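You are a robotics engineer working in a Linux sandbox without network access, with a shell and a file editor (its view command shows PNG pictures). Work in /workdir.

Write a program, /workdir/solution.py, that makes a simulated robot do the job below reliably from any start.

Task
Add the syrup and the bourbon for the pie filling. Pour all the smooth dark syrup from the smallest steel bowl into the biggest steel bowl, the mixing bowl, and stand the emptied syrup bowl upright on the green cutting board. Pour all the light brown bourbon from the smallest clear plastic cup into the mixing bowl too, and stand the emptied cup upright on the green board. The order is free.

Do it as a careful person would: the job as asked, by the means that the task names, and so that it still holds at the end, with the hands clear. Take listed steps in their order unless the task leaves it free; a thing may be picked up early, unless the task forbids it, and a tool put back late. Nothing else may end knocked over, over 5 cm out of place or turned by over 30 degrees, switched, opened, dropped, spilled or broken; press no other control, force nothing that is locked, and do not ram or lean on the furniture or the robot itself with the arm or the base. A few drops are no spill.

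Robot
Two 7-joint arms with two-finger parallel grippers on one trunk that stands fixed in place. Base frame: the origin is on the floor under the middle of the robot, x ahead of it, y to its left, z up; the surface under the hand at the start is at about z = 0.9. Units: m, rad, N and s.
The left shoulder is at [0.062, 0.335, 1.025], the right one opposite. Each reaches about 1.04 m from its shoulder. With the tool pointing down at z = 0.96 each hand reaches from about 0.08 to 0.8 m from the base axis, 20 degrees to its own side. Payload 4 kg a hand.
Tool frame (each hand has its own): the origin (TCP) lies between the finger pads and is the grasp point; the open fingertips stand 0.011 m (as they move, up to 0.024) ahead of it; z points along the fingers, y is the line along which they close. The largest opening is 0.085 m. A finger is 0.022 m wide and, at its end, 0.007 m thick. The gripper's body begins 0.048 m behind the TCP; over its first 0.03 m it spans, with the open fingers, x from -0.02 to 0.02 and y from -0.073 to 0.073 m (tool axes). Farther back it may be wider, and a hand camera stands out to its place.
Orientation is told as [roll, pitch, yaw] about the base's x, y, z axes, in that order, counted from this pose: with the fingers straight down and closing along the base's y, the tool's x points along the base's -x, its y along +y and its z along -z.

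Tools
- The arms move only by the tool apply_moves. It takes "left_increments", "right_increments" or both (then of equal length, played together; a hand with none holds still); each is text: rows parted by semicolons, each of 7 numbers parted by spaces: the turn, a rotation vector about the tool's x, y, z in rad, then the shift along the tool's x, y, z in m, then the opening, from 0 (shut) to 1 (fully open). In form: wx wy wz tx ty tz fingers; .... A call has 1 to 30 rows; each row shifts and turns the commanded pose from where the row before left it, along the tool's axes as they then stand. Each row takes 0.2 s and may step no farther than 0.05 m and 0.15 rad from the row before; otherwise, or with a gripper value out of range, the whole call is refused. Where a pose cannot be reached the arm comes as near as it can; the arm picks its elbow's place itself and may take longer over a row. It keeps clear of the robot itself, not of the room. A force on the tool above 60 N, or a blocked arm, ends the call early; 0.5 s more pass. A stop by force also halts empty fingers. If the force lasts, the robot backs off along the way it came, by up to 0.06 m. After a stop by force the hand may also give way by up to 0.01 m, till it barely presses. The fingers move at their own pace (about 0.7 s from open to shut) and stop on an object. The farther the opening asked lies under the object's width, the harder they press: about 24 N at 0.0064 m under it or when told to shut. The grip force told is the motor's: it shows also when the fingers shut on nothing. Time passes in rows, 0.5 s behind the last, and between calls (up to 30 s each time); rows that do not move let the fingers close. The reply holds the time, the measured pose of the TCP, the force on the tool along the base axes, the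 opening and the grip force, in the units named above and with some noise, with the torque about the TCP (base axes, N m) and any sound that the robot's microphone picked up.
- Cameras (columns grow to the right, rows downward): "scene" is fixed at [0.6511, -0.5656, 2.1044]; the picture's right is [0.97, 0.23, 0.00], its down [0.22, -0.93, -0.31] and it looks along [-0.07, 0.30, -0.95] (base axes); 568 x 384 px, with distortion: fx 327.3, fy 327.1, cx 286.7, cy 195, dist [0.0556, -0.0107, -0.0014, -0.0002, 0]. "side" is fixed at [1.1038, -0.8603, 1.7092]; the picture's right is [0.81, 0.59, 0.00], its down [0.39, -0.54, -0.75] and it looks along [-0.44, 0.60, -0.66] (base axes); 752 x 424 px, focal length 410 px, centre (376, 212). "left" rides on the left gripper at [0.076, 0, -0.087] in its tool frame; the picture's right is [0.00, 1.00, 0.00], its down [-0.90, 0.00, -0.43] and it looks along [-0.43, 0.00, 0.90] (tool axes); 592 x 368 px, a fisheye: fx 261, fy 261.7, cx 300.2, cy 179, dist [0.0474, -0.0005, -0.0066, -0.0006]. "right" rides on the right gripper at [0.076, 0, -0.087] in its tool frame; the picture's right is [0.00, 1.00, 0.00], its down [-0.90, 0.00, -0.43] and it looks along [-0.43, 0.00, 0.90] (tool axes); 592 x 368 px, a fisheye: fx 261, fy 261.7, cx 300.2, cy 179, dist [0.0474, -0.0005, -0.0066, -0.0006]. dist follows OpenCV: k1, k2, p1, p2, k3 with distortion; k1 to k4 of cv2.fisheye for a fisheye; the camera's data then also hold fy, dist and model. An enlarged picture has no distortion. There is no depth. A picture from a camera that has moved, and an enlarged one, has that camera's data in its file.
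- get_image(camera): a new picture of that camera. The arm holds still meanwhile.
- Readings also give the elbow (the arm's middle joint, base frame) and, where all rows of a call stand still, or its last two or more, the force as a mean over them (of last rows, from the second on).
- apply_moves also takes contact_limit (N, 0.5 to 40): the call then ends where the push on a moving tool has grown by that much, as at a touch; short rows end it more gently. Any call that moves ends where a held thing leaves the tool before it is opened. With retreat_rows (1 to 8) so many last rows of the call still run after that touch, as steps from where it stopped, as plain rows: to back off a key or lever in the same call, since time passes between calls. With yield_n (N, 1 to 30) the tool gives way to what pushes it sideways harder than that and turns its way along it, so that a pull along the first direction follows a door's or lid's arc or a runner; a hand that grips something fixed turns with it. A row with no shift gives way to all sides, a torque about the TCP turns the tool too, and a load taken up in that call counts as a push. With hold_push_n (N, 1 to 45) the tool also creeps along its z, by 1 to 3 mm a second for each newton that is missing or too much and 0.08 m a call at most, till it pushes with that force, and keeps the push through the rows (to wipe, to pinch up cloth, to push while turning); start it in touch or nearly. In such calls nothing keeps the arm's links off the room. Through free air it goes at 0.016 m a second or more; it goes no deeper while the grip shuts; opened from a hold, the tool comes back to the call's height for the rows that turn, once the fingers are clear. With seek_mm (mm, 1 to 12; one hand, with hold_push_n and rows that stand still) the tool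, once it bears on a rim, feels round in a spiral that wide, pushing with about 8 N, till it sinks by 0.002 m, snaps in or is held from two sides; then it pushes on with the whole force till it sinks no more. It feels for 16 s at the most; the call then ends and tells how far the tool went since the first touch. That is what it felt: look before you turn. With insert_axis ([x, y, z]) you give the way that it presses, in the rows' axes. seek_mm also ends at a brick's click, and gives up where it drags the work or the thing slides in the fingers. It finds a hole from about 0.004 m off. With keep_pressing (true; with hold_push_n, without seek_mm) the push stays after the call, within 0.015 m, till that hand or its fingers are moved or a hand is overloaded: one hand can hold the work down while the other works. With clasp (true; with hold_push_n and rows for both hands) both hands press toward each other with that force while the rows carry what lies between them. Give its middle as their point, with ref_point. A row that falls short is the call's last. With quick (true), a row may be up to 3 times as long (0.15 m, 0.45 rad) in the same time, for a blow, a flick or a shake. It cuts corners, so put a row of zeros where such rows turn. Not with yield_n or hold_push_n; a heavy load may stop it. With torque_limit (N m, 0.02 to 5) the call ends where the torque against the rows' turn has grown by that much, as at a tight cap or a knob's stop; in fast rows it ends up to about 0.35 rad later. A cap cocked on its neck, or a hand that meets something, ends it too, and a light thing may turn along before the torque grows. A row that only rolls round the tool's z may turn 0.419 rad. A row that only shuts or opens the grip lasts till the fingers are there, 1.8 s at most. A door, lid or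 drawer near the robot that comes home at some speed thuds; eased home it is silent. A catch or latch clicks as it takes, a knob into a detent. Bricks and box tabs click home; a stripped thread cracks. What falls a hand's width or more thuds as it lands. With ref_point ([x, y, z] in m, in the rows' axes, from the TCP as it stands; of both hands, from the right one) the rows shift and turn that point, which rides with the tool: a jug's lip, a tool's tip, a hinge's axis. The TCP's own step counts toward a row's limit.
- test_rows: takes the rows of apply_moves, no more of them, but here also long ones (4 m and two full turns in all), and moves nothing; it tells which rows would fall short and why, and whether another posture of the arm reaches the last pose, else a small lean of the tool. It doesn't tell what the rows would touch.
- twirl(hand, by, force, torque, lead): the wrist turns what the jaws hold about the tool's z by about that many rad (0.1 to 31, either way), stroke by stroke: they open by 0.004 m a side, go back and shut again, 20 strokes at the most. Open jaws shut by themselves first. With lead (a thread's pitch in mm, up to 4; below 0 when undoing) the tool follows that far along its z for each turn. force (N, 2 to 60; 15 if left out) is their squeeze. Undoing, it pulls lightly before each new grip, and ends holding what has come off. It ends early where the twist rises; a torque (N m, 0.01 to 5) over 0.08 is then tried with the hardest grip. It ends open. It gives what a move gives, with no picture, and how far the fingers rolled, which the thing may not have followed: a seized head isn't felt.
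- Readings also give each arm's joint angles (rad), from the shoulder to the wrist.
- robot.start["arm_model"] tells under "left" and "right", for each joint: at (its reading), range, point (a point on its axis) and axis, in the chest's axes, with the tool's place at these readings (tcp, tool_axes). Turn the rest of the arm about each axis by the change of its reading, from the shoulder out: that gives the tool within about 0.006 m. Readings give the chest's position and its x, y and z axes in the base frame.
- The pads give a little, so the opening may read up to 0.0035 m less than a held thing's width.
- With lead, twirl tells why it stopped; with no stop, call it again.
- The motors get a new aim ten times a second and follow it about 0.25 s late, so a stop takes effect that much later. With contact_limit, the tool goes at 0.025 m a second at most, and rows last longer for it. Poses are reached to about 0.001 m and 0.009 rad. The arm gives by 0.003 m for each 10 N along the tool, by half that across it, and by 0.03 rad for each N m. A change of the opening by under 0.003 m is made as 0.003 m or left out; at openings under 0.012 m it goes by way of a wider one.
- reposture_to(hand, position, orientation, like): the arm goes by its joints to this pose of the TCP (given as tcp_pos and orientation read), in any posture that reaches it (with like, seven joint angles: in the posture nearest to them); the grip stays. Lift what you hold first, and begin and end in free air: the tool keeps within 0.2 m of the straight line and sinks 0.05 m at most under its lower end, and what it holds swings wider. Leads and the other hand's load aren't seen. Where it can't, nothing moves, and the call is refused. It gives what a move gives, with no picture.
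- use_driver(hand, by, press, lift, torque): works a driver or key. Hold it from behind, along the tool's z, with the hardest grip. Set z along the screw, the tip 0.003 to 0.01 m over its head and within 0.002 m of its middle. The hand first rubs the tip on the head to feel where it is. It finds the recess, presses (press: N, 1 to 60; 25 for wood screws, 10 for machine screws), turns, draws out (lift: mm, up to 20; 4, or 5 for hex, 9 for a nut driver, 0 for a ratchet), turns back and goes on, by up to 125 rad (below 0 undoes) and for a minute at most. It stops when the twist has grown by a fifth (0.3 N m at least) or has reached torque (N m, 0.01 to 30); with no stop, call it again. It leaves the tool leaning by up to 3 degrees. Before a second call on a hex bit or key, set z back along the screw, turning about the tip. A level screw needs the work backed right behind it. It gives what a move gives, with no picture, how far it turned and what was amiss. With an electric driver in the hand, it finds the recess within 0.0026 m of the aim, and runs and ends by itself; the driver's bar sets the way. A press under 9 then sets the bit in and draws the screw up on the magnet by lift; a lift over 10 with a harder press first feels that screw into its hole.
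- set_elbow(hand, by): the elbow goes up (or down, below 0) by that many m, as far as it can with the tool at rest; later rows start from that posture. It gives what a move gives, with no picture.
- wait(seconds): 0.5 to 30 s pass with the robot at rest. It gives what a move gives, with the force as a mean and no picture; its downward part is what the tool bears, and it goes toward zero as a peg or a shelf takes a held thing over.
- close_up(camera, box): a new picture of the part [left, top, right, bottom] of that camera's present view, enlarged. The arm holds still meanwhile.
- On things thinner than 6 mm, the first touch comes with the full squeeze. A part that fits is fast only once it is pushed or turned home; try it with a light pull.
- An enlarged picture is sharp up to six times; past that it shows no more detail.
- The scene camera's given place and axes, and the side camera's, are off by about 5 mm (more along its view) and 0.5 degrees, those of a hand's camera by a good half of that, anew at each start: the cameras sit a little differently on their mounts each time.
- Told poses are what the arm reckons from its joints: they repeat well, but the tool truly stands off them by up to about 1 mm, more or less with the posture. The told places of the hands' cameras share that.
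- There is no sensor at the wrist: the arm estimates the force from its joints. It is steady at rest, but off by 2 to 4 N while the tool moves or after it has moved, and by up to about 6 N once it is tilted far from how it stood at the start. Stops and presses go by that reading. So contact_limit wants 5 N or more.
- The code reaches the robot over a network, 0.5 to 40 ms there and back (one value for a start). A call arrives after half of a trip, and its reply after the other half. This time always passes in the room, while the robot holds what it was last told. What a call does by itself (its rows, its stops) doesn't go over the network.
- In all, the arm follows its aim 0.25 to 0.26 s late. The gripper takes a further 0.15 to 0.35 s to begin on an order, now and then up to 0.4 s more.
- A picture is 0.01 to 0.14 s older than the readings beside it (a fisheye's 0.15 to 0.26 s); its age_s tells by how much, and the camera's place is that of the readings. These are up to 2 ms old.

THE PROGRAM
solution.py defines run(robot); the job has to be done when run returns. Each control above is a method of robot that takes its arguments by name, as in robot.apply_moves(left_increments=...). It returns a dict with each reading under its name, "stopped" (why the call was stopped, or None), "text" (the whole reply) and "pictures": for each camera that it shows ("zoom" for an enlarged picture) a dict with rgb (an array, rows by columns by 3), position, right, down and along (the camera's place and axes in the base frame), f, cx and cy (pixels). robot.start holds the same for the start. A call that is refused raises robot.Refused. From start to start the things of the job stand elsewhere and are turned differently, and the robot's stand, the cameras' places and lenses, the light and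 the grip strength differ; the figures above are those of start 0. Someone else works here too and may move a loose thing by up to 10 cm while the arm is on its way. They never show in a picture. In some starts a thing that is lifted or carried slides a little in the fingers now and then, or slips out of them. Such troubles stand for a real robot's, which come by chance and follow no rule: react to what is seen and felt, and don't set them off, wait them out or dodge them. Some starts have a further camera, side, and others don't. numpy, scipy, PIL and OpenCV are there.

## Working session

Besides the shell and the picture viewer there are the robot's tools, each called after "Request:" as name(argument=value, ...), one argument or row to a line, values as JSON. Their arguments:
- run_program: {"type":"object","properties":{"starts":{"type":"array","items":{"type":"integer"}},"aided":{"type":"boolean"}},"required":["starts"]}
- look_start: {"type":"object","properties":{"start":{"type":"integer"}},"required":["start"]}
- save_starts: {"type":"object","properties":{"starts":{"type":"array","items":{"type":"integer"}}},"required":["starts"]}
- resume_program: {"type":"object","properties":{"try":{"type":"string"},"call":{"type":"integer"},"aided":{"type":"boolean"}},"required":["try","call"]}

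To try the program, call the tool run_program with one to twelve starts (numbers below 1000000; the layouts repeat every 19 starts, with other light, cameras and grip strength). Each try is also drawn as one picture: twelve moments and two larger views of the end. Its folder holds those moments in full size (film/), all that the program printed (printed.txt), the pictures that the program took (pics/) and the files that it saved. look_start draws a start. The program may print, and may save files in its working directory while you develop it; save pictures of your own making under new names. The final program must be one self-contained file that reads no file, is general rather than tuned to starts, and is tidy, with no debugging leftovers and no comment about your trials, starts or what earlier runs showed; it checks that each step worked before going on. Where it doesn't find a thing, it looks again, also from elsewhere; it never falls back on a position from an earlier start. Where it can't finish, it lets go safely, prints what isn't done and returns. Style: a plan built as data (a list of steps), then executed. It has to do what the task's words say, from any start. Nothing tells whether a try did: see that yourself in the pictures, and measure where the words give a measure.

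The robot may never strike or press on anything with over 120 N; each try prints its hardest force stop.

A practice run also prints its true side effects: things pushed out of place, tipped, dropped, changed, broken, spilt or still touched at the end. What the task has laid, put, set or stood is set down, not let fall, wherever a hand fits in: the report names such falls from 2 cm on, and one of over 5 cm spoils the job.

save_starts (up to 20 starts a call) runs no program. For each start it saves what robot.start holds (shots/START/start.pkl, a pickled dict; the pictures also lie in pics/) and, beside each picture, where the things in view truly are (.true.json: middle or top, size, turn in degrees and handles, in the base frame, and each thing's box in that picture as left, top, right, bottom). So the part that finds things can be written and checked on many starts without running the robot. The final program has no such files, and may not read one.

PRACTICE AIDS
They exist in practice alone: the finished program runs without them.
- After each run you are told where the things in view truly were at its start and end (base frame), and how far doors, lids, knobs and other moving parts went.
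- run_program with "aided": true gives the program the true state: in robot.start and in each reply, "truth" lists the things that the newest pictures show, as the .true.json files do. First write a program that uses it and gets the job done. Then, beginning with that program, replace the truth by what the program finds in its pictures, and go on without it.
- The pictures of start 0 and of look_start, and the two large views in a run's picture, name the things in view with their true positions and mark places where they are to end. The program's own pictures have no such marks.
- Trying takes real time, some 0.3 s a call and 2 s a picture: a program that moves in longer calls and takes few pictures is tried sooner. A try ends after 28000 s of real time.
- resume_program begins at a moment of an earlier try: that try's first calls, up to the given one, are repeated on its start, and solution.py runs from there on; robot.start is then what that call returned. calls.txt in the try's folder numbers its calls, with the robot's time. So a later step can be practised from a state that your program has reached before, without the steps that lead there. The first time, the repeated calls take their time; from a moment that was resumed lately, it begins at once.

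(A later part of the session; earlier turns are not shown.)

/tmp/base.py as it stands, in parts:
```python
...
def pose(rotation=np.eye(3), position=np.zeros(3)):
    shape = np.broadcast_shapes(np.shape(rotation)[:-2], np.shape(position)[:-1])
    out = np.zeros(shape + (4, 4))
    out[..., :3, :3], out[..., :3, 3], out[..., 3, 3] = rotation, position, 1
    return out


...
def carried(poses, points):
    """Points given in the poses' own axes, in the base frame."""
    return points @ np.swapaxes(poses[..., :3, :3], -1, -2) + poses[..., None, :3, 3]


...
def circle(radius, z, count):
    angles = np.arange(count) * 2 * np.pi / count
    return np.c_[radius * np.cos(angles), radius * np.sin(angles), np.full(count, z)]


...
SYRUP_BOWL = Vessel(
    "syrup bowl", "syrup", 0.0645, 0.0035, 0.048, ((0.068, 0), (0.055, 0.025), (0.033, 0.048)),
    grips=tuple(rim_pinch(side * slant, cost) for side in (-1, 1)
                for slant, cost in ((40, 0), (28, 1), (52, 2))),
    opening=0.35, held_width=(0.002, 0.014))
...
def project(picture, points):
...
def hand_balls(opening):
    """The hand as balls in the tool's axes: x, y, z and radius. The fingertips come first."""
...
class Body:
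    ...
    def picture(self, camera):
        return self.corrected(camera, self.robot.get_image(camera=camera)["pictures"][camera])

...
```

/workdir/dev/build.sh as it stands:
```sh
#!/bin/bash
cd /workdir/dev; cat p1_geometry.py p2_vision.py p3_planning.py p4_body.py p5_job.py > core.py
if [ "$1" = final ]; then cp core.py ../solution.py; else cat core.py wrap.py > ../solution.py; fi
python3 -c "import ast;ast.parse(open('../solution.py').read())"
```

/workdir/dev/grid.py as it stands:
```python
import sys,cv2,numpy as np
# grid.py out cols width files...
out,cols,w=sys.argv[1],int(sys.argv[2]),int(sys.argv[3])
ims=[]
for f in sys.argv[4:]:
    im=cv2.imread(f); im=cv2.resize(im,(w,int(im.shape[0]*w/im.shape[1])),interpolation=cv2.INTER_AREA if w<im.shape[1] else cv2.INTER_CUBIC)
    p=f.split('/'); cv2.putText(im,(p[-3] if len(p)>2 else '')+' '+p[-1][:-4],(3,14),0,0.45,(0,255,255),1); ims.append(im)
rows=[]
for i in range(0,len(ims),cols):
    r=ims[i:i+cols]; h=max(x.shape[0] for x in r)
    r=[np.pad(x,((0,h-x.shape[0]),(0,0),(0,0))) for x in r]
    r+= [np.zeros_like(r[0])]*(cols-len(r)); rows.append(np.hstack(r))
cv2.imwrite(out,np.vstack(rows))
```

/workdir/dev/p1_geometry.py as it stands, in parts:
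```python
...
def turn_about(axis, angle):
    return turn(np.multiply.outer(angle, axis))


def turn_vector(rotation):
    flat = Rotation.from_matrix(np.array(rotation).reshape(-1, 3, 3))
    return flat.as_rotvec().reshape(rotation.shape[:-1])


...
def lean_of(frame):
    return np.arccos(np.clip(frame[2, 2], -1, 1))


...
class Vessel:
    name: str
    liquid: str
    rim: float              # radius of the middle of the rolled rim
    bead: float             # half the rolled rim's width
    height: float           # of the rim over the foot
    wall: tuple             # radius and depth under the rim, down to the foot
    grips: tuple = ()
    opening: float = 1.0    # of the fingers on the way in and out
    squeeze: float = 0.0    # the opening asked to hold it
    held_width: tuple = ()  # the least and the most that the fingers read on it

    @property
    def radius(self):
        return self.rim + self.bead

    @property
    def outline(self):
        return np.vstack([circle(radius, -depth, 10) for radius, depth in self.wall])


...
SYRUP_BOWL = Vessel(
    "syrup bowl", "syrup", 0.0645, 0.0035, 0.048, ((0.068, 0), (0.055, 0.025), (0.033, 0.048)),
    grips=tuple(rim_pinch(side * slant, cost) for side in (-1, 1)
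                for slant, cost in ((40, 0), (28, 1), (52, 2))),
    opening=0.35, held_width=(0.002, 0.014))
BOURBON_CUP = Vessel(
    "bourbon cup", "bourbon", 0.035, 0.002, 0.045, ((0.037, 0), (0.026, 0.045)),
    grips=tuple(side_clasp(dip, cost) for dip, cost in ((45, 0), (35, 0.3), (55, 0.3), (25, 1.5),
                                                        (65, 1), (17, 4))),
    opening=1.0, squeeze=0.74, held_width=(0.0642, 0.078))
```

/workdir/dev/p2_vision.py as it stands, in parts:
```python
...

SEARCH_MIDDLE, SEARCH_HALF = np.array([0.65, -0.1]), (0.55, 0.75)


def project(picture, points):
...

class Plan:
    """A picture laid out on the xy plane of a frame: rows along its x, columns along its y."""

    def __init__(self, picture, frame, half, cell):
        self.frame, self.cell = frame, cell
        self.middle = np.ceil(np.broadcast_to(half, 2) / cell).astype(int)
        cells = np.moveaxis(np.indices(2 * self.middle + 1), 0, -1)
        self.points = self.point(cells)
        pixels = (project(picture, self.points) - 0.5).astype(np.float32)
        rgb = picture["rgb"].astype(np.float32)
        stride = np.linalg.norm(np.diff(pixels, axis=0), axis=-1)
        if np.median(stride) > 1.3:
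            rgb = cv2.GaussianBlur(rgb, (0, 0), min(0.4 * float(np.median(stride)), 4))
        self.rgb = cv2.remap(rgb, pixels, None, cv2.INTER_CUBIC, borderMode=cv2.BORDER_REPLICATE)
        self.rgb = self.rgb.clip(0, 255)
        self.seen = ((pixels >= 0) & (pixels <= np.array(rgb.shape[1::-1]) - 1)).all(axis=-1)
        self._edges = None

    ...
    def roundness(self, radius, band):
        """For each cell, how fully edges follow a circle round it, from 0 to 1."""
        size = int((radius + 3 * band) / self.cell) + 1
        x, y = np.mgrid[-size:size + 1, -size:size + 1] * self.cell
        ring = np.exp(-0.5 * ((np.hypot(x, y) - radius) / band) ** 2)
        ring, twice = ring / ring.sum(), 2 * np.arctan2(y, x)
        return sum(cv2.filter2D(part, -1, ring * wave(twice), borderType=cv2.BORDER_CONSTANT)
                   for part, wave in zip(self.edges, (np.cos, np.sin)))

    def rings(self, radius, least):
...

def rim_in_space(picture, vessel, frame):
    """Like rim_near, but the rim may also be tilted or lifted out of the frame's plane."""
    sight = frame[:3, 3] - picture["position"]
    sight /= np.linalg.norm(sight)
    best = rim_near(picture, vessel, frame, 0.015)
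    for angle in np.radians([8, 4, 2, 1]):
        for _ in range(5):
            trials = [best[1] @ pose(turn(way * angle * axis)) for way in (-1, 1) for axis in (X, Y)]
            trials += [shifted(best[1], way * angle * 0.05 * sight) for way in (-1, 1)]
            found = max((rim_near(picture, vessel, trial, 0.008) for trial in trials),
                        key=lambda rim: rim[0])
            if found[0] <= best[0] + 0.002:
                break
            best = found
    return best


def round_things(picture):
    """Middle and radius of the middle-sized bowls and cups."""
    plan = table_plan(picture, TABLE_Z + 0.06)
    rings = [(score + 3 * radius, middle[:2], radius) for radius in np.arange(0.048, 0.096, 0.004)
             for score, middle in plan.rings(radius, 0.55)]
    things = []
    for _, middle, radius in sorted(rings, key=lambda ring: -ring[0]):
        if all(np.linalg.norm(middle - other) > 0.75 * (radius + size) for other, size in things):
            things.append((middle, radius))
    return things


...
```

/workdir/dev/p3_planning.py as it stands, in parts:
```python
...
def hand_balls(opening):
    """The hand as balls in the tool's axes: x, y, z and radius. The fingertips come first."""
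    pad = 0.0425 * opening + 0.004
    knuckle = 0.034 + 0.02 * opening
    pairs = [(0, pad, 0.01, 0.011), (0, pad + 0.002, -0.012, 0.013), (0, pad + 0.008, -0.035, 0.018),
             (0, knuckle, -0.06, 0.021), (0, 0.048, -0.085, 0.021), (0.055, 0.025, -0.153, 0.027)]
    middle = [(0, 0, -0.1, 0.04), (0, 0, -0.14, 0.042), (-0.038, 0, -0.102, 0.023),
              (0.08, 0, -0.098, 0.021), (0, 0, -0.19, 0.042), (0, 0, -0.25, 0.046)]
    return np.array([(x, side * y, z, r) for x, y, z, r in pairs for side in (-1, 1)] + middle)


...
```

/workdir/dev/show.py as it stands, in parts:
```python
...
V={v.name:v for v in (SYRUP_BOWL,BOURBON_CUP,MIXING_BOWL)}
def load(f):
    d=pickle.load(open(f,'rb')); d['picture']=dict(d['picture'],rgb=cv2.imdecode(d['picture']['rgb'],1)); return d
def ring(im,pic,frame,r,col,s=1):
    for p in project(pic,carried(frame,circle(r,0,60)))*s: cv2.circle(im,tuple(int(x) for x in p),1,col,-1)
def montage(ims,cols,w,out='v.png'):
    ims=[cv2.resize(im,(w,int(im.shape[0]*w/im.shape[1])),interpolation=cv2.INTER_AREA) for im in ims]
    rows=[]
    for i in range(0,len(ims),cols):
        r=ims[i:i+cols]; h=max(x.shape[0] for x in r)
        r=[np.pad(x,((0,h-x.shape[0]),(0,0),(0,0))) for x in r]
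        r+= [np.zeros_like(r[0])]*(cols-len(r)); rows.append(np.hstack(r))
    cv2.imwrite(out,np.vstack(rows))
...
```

View /workdir/dev/v.png

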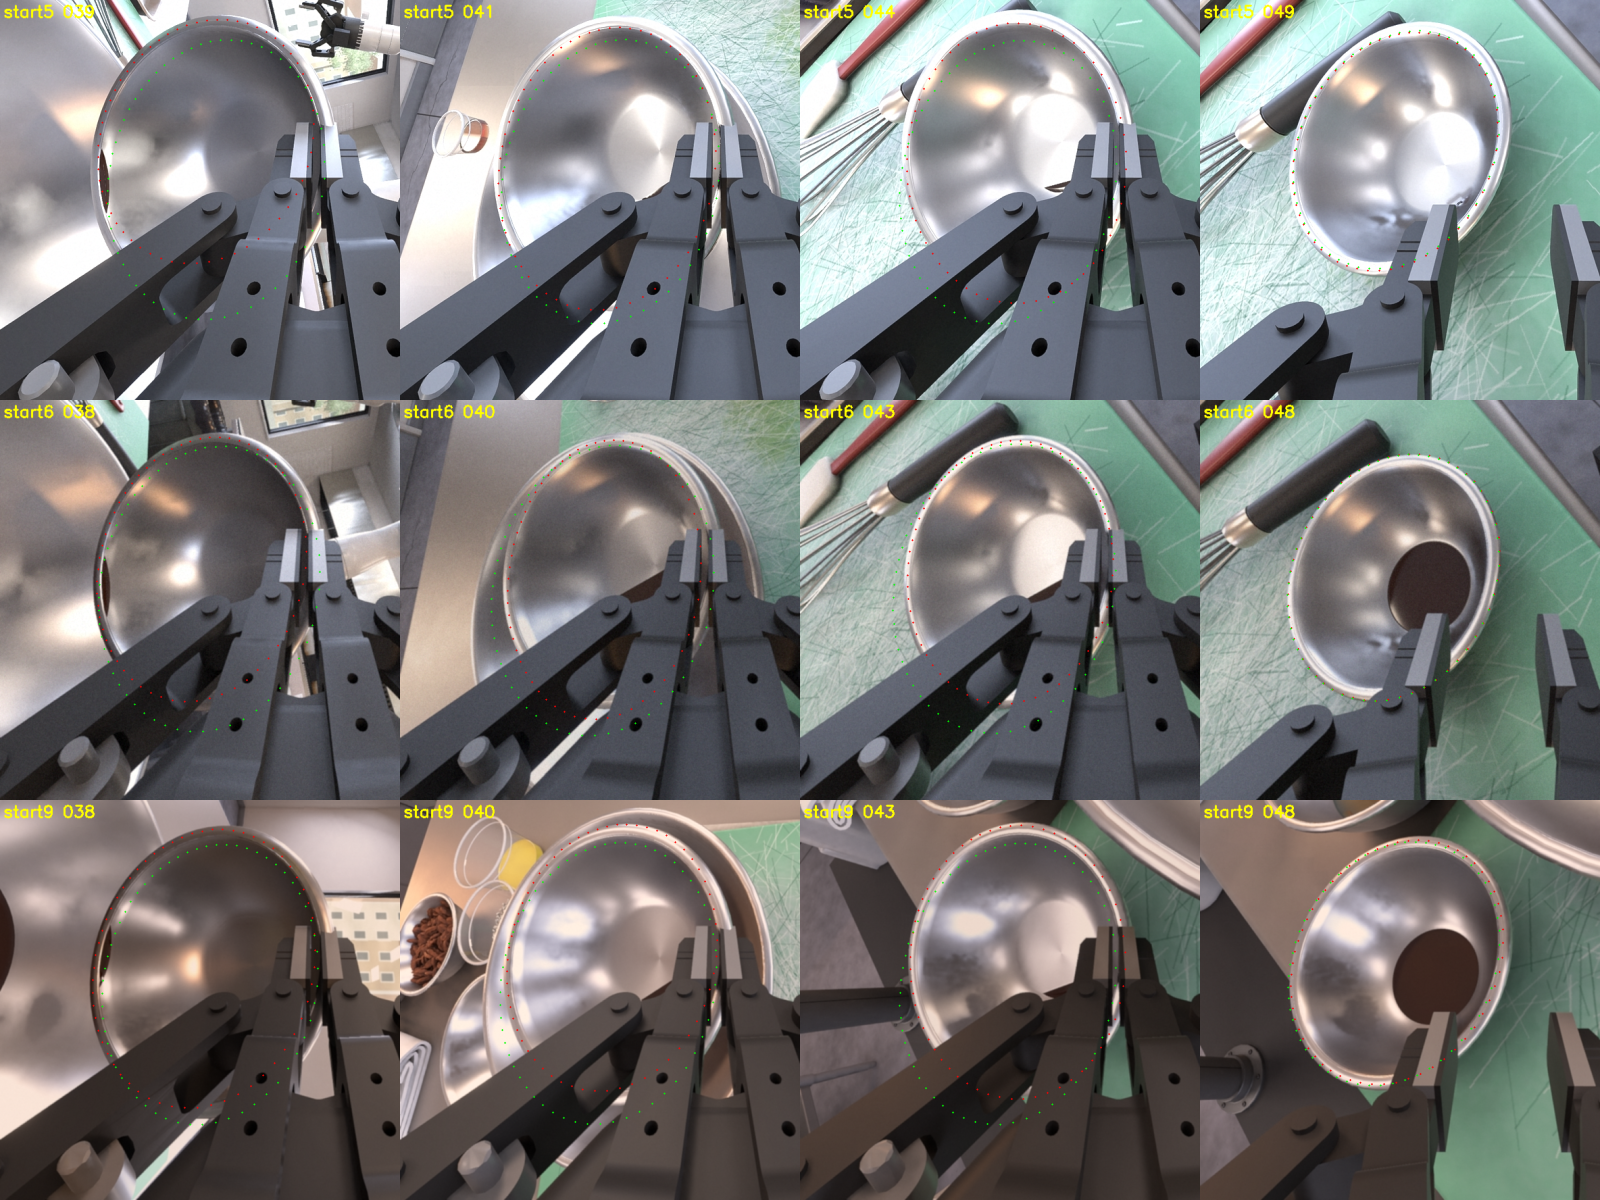

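```bash
cd /workdir; python3 - <<'E'
import re,glob,numpy as np
for f in sorted(glob.glob('runs/0[01][067]*/log.txt')):
    o=[];fw=None
    for l in open(f):
        m=re.search(r'grip (\w+) \w+ (\w+) (\d) cost ([\d.]+) \[(.*?)\]',l)
        if m: fw=np.array(m[5].split(),float)[:2]; fw/=np.linalg.norm(fw); o.append('%s %s%s c%s'%(m[1][:3],m[2][0],m[3],m[4])); k=0
        m=re.search(r'measure \d+ (left|right) (syrup|bourbon) \w+ score ([\d.]+) err (\[.*?\])',l)
        if m and fw is not None and k<3:
            e=np.array(eval(m[4])); k+=1; o.append('(%.0f,%.0f)'%(e@fw,fw[0]*e[1]-fw[1]*e[0]))
    print(f[9:-8],' '.join(o))
E
cd dev; python3 grid.py v.png 2 800 ../shots/{0,5}/pics/000_{left,right}.png
```

```text
start0 syr l3 c0.1 (-1,-1) (-2,-2) (3,-3) bou l0 c0.2 (1,-0) (3,2) (3,2)
start1 syr l0 c0.1 (2,5) (1,3) (-3,3) bou l2 c1.7 (-1,3) (-2,4) (0,3)
start11 syr l0 c0.4 (-3,-3) (-3,-1) (-3,2) bou r0 c0.1 (-0,3) (1,2) (1,2)
start12 syr l0 c0.2 (-2,1) (-1,2) (2,2) bou r1 c0.5 (2,1) (2,1) (3,1)
start16 syr l3 c0.1 (-1,2) (-3,4) (-10,6)
start4 syr r4 c1.1 (-2,5) (-4,2) (0,5) bou r0 c0.1 (1,7) (3,4) (3,2)
start7 syr l0 c0.1 (-3,2) (-5,-1) (-4,-2)
start10 syr l0 c0.3 (2,3) (1,3) (3,5) bou l1 c0.6 (1,5) (-3,3) (-1,4)
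start13 syr l0 c0.1 (0,-6) (-2,-6) (2,-4)
start14 syr r5 c2.1 (-1,3) (6,-3) (6,-1)
start15 syr l0 c0.1 (-2,-2) (-7,-0) (-2,-0)
start17 syr l0 c0.1 (0,1) (-2,1) (4,1) bou l1 c1.0 (1,2) (0,1) (1,1)
start18 syr l0 c0.1 (-1,1) (-3,2) (4,3) bou r2 c0.4 (4,-2) (4,-2) (3,-2)
start2 syr r0 c0.4 (2,2) (2,3) (3,4) bou l0 c0.1 (-2,2) (-2,1) (-0,0)
start3 syr l0 c0.1 (3,3) (-1,5) (4,5) bou r4 c5.8 (6,-0) (5,2) (6,1)
start5 syr l0 c0.2 (-2,1) (-4,0) (1,5) bou r2 c0.4 (-4,5) (-5,4) (-4,3)
start6 syr l0 c0.1 (1,-0) (-3,-2) (-3,-3) bou l0 c0.1 (-1,-0) (-1,0) (1,0)
start8 syr l0 c0.1 (-2,1) (-5,1) (2,3) bou r2 c0.8 (2,3) (1,2) (1,2)
start9 syr r0 c0.1 (1,-1) (0,-1) (2,1) bou l0 c0.3 (-3,-3) (-3,-2) (-4,-1)
```

View /workdir/dev/v.png

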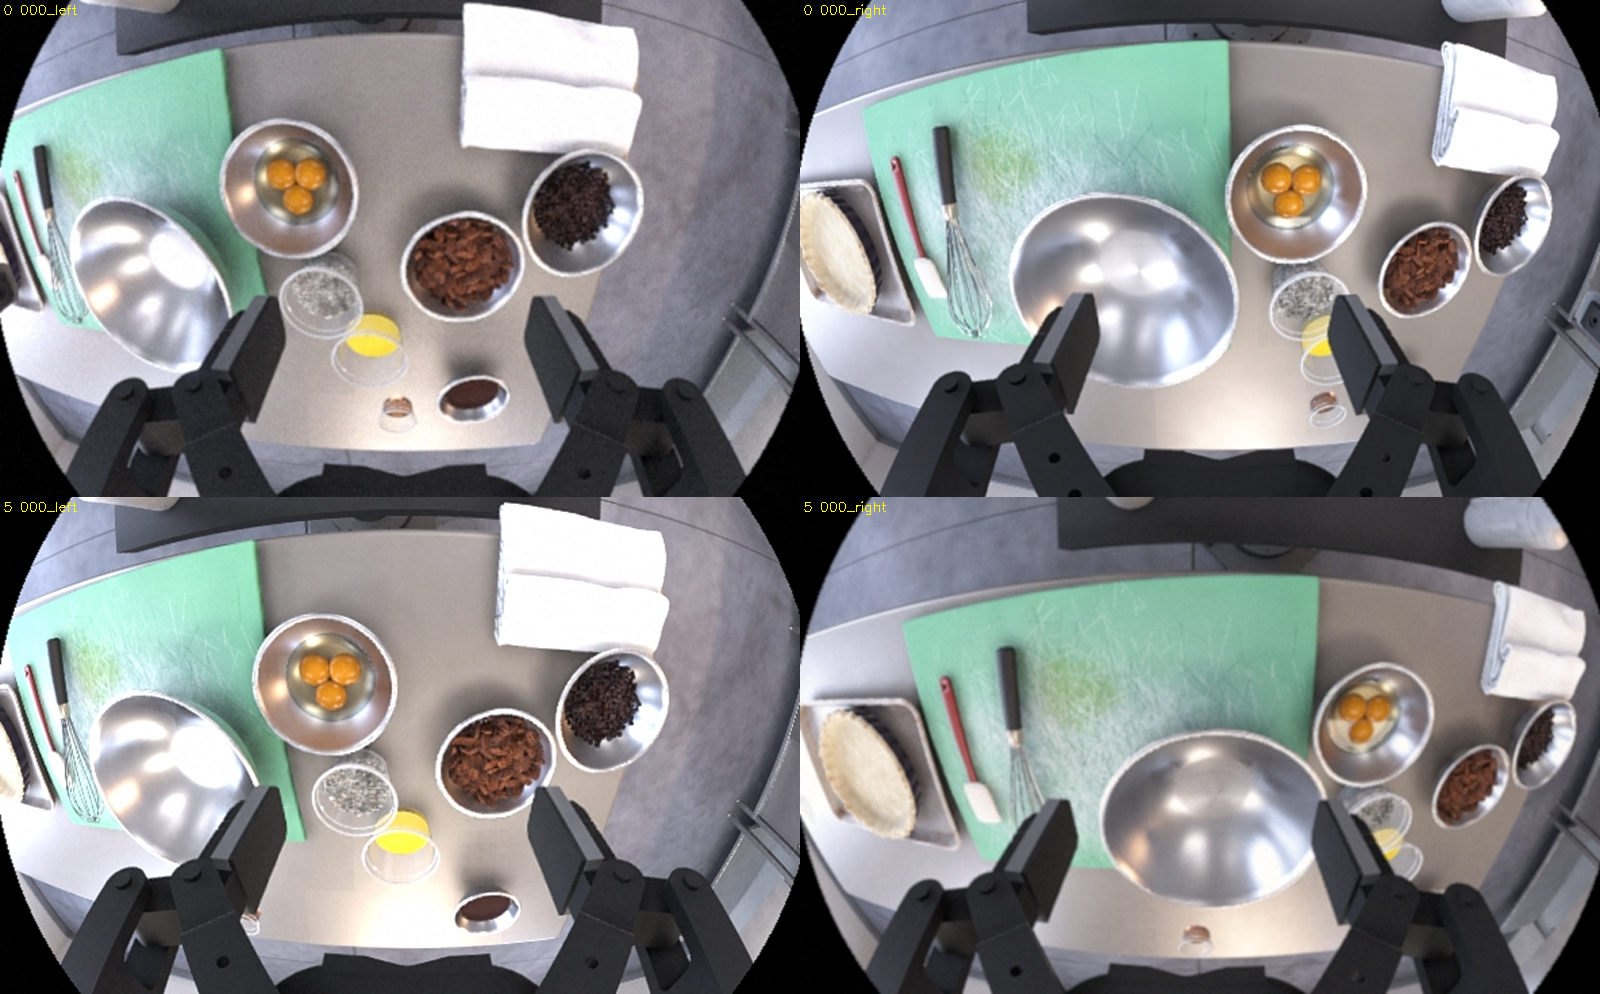

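```bash
cd /workdir/dev; cat > t_mask.py <<'E'
from show import *
import glob
def draw_balls(im,pic,balls):
    for *c,r in balls:
        c=np.array(c); s=c-pic['position']; d=np.linalg.norm(s)
        if s@pic['along']<r: continue
        R=Rotation.align_vectors([s/d],[Z])[0].as_matrix()
        p=project(pic,carried(pose(R,c),circle(r,0,20)))
        cv2.polylines(im,[p.clip(-1e4,1e4).astype(np.int32)],True,(0,255,255),1)
ims=[]
for r,idx in (('010_start5',(0,7,11,13)),('010_start9',(1,8,11,13))):
    fs=sorted(glob.glob('../runs/%s/d_*_held.pkl'%r))
    for i in idx:
        d=load(fs[i]); pic=d['picture']; im=pic['rgb'][...,::-1].copy(); v=V[d['vessel']]
        b=hand_balls(0.06 if v is SYRUP_BOWL else 0.78)
        draw_balls(im,pic,np.c_[carried(d['tool'],b[:,:3]),b[:,3]])
        ring(im,pic,d['frame'],v.rim,(0,255,0)); ims.append(im)
montage(ims,4,400)
E
python3 t_mask.py
```

```text
(no output)
```

View /workdir/dev/v.png

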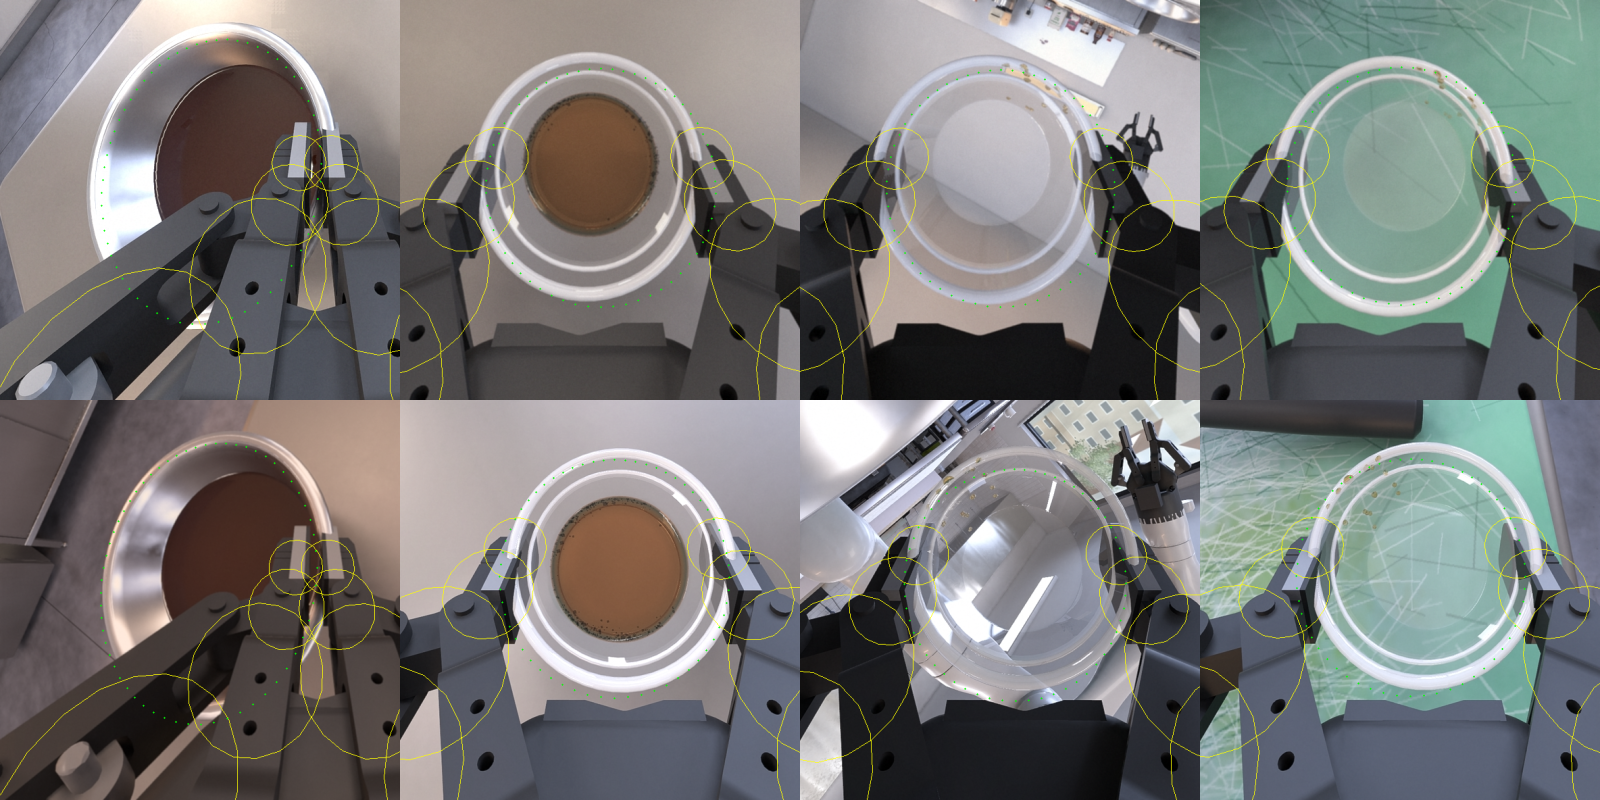

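```bash
cd /workdir/dev; python3 - <<'E'
s=open('p2_vision.py').read()
s=s.replace('''class Plan:
    """A picture laid out on the xy plane of a frame: rows along its x, columns along its y."""

    def __init__(self, picture, frame, half, cell):
        self.frame, self.cell = frame, cell
''','''def open_view(picture, balls):
    """The pixels that none of these balls (x, y, z and radius) covers."""
    view = np.ones(picture["rgb"].shape[:2], np.uint8)
    for middle, radius in zip(balls[:, :3], balls[:, 3]):
        sight = middle - picture["position"]
        if sight @ picture["along"] > 1.5 * radius:
            facing = Rotation.align_vectors([sight], [Z])[0].as_matrix()
            outline = project(picture, carried(pose(facing, middle), circle(radius, 0, 16)))
            cv2.fillConvexPoly(view, outline.clip(-2e4, 2e4).astype(np.int32), 0)
    return view


class Plan:
    """A picture laid out on the xy plane of a frame: rows along its x, columns along its y."""

    def __init__(self, picture, frame, half, cell):
        self.frame, self.cell, self.eye = frame, cell, picture["position"]
''')
s=s.replace('''        self.seen = ((pixels >= 0) & (pixels <= np.array(rgb.shape[1::-1]) - 1)).all(axis=-1)
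''','''        self.seen = cv2.remap(picture["open"], pixels, None, cv2.INTER_NEAREST) > 0
''')
s=s.replace('''    @property
    def edges(self):''','''    def cells_behind(self, points):
        """Where points in space show in the plan."""
        inverse = np.linalg.inv(self.frame)
        eye, rays = inverse[:3] @ [*self.eye, 1], (points - self.eye) @ inverse[:3, :3].T
        return (eye[:2] - rays[..., :2] * eye[2] / rays[..., 2:]) / self.cell + self.middle

    @property
    def edges(self):''')
s=s.replace('''        return sum(cv2.filter2D(part, -1, ring * wave(twice), borderType=cv2.BORDER_CONSTANT)
                   for part, wave in zip(self.edges, (np.cos, np.sin)))
''','''        cos, sin, seen = (cv2.filter2D(part, -1, ring * wave, borderType=cv2.BORDER_CONSTANT)
                          for part, wave in zip((*self.edges, self.seen.astype(np.float32)),
                                                (np.cos(twice), np.sin(twice), 1)))
        return (cos + sin) / np.maximum(seen, LEAST_SEEN)
''')
s=s.replace('''SEARCH_MIDDLE, SEARCH_HALF = np.array([0.65, -0.1]), (0.55, 0.75)
''','''SEARCH_MIDDLE, SEARCH_HALF = np.array([0.65, -0.1]), (0.55, 0.75)
LEAST_SEEN = 0.55           # a rim of which less shows counts for less
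''')
a=s.index('def rim_in_space'); b=s.index('def round_things')
s=s[:a]+'''def seat_in_fingers(picture, vessel, tool, held):
    """Score and tool-axes frame of a held vessel that may have slid or swung between the pads."""
    plan = Plan(picture, tool @ held, vessel.radius + 0.03, vessel.bead / 3)
    layers = np.dstack([*plan.edges, plan.seen.astype(np.float32)])
    rings = np.array([circle(radius, -depth, 48) for radius, depth in vessel.rings])
    best = np.zeros(4)
    for reach, blur in ((1, 3.0), (0.35, 2.0), (0.12, 1.5)):
        steps = np.array(list(product(*(np.linspace(-1, 1, count) for count in (9, 3, 9, 9)))))
        trials = best + steps * reach * SLIDE_RANGE
        seats = pose(turn_about(Y, trials[:, 3]), trials[:, :3]) @ held
        cells = plan.cells_behind(carried(tool @ seats, rings.reshape(-1, 3))).astype(np.float32)
        cos, sin, seen = np.moveaxis(cv2.remap(cv2.GaussianBlur(layers, (0, 0), blur),
                                               cells[..., 1], cells[..., 0], cv2.INTER_LINEAR), -1, 0)
        cells = cells.reshape(len(trials), *rings.shape[:2], 2)
        along = (np.roll(cells, 1, axis=2) - np.roll(cells, -1, axis=2)).reshape(len(trials), -1, 2)
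        twice = 2 * np.arctan2(along[..., 1], along[..., 0])
        score = -(cos * np.cos(twice) + sin * np.sin(twice)).mean(axis=1)
        score /= np.maximum(seen.mean(axis=1), LEAST_SEEN)
        index = np.argmax(score - 0.03 * ((trials / SLIDE_RANGE) ** 2).sum(axis=1))
        best = trials[index]
    return float(score[index]), seats[index]


'''+s[b:]
s=s.replace('''LEAST_SEEN = 0.55 ''','''SLIDE_RANGE = np.array([0.012, 0.003, 0.012, 0.28])     # shift along the tool's axes, swing about its y
LEAST_SEEN = 0.55 ''')
open('p2_vision.py','w').write(s)
s=open('p1_geometry.py').read()
s=s.replace('''    grips: tuple = ()
''','''    rings: tuple = ()       # radius and depth of the circles that show from above
    grips: tuple = ()
''')
s=s.replace('''(0.033, 0.048)),
''','''(0.033, 0.048)),
    rings=((0.0675, 0.001), (0.0645, 0), (0.0615, 0.001)),
''')
s=s.replace('''(0.026, 0.045)),
''','''(0.026, 0.045)),
    rings=((0.0365, 0.001), (0.0335, 0.001), (0.031, 0.008), (0.025, 0.044)),
''')
open('p1_geometry.py','w').write(s)
s=open('p3_planning.py').read()
s=s.replace('''    pairs = [(0, pad, 0.01, 0.011), (0, pad + 0.002, -0.012, 0.013), (0, pad + 0.008, -0.035, 0.018),
''','''    pairs = [(0, pad, 0.01, 0.011), (0, pad + 0.002, -0.012, 0.013), (0, pad + 0.008, -0.035, 0.018),
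''')
open('p3_planning.py','w').write(s)
E
./build.sh; cat > t_held.py <<'E'
from show import *
import glob,core,dataclasses
def gripper_balls(w):
    b=hand_balls(w); pad=0.0425*w
    ex=[(0.008,s*(pad+0.016+k*0.010),-0.022-k*0.011,0.01) for s in(-1,1) for k in range(4)]
    return np.vstack([b,ex])
def data(kind):
    for f in sorted(glob.glob('../runs/0[01][067]_*/d_*_held.pkl')):
        d=load(f)
        if d['vessel'].startswith(kind) and d['true'] and not ('007_start11' in f or '007_start12' in f):
            v=V[d['vessel']]; b=gripper_balls(0.06 if v is SYRUP_BOWL else 0.78)
            d['picture']['open']=open_view(d['picture'],np.c_[carried(d['tool'],b[:,:3]),b[:,3]]); d['f']=f
            yield d
if __name__=='__main__':
  for kind in ('syrup','bourbon'):
    res={}
    for d in data(kind):
        v=V[d['vessel']]; held=np.linalg.inv(d['tool'])@d['frame']
        s,seat=seat_in_fingers(d['picture'],v,d['tool'],held); F=d['tool']@seat
        c=lambda F: F[:3,3]-F[:3,2]*(v.height-0.001)/2
        sw=np.degrees(turn_vector((seat@np.linalg.inv(held))[:3,:3])[1])
        res.setdefault(d['f'].split('/')[2][9:],[]).append('%.2f %+.0f|%+d %.0f|%.0f'%(s,sw,d['true']['tilt']-round(np.degrees(lean_of(d['frame']))),1e3*np.linalg.norm(c(F)-d['true']['centre']),1e3*np.linalg.norm(c(d['frame'])-d['true']['centre'])))
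    for k,r in res.items(): print(kind[:3],k,'  '.join(r))
E
time python3 t_held.py
```

```text
syr 0 0.68 +1|+3 7|3  0.67 +1|+3 7|3  0.69 +2|+3 6|3  0.74 +2|+3 7|4  0.70 +2|-4 11|4  0.71 -1|+3 6|4  0.71 +2|+4 8|4
syr 1 0.75 +2|+3 5|4  0.76 +2|+3 4|4  0.78 +1|+3 5|4  0.69 -1|+3 5|4  0.66 +3|-4 9|5  0.64 +1|+4 4|4  0.77 +3|+4 2|6
syr 4 0.70 -6|+4 3|3  0.67 -7|+4 3|2  0.70 -3|+4 4|3  0.78 -2|+3 3|2  0.69 +1|-5 6|3  0.74 -3|+5 5|3  0.68 -3|+4 1|3
syr 10 0.76 +0|+3 5|4  0.76 +1|+2 5|4  0.79 +1|+3 4|4  0.67 -2|+3 5|4  0.70 +1|-4 11|5  0.64 +2|+4 5|5  0.75 +2|+4 3|5
syr 13 0.72 +1|+6 6|3  0.72 +0|+3 3|1
syr 14 0.74 +1|+3 7|5
syr 15 0.77 +1|+4 7|4  0.78 +1|+3 8|4
syr 17 0.71 +1|+1 4|4  0.72 +1|+1 4|4  0.75 +1|+1 4|4  0.61 -0|+1 3|4  0.65 +2|-5 13|6  0.55 +5|+4 8|6  0.70 +3|+4 6|6
syr 18 0.75 +1|+2 9|4  0.75 +1|+2 10|4  0.76 +1|+2 9|4  0.66 +0|+2 7|4  0.72 +1|-4 15|5  0.62 +1|+4 10|5  0.73 +3|+4 10|5
syr 2 0.74 +1|+2 6|3  0.75 +1|+1 5|3  0.77 +1|+2 5|3  0.71 +2|+1 4|3  0.72 +1|-4 11|5  0.72 +0|+3 7|5  0.67 +1|+4 8|4
syr 3 0.76 +1|+3 9|4  0.76 +1|+3 9|4  0.78 +2|+4 9|3  0.66 +2|+4 7|4  0.68 +5|-3 16|4  0.61 +1|+4 8|4  0.68 +8|+6 9|8
syr 5 0.68 -2|+3 8|5  0.67 -2|+3 8|5  0.70 +2|+2 9|5  0.68 -0|+2 4|6  0.66 +6|-3 11|8  0.66 +3|+6 5|9  0.60 +7|+9 4|13
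syr 6 0.78 +1|+1 6|5  0.79 +1|+1 12|9  0.78 +2|+1 12|9  0.56 -4|+3 16|10  0.71 +4|-3 3|6  0.62 +4|+2 5|7  0.78 +4|+2 7|7
syr 8 0.75 +2|+2 6|4  0.77 +2|+2 7|4  0.78 +2|+2 6|4  0.69 -0|+2 6|4  0.73 +3|-4 13|5  0.63 +3|+4 7|6  0.72 +4|+4 5|5
syr 9 0.77 +1|+3 3|3  0.78 +2|+1 1|3  0.80 +1|+1 1|4  0.75 -3|+2 10|6  0.76 +2|-5 5|5  0.73 +4|+5 2|7  0.75 +7|+7 2|10
bou 0 0.68 +6|+0 5|2  0.69 +4|+0 5|2  0.68 +3|+0 6|3  0.62 +7|+4 5|3  0.41 +3|+3 5|2  0.57 +4|+4 5|3  0.59 +2|+4 5|3
bou 1 0.69 +6|+0 3|2  0.68 +5|+0 4|3  0.68 +3|+0 4|3  0.67 -6|+0 3|3  0.38 -1|+0 3|2  0.60 +2|+0 4|3  0.65 +0|+0 4|2
bou 4 0.65 +6|+0 4|1  0.66 +3|+0 4|2  0.68 +2|+0 3|2  0.66 +8|+0 5|2  0.40 +0|+0 5|2  0.60 +2|+0 4|2  0.58 -2|+2 2|2
bou 10 0.67 +8|+0 4|4  0.68 +3|+0 4|4  0.69 +2|+0 3|4  0.68 -1|+0 4|4  0.39 +1|+0 1|5  0.62 +2|+0 3|4  0.63 +2|+0 3|4
bou 17 0.65 +8|+0 3|1  0.68 +3|+0 3|1  0.68 +4|+0 3|1  0.69 -4|+0 6|1  0.28 -2|+0 8|2  0.67 +2|+1 4|1  0.63 +1|+0 5|1
bou 18 0.65 +5|+0 6|3  0.67 +4|+1 5|4  0.68 +3|+0 4|3  0.65 +6|+0 4|4  0.45 +3|+0 2|3  0.57 +2|+0 4|4  0.59 -1|+1 3|4
bou 2 0.69 +7|+0 4|4  0.68 +4|+0 5|4  0.69 +4|+0 5|4  0.67 +9|+0 5|3  0.40 -1|+0 7|3  0.56 +10|+0 5|3  0.63 +2|+0 5|4
bou 3 0.67 +7|+0 9|5  0.68 +7|+0 9|4  0.63 +5|+0 10|5  0.57 -5|+0 7|5  0.49 +2|+0 10|5  0.49 +3|+0 10|6  0.59 +2|+0 9|6
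bou 5 0.69 +4|+0 3|7  0.69 +4|+0 3|6  0.69 +3|+0 3|6  0.63 +5|+1 5|4  0.51 +2|-1 6|5  0.58 +2|+1 4|3  0.57 +1|+7 5|3
bou 6 0.71 +8|+0 5|2  0.71 +2|+0 5|2  0.72 +3|+1 4|2  0.67 -2|+0 3|3  0.48 +1|+0 3|3  0.57 +4|+0 5|2  0.66 +2|+0 5|2
bou 8 0.67 +6|+0 5|1  0.69 +3|+0 4|1  0.68 +3|+0 4|1  0.71 +5|+0 5|1  0.28 -1|+0 5|1  0.58 -1|+0 4|0  0.64 +2|+0 3|1
bou 9 0.65 +9|+0 1|5  0.67 -5|+0 3|5  0.68 -2|+0 3|6  0.67 +9|+2 1|6  0.38 -0|+1 4|7  0.53 +6|+2 1|6  0.57 +2|+5 2|7
real	0m18.815s
user	0m16.646s
sys	0m2.658s
```

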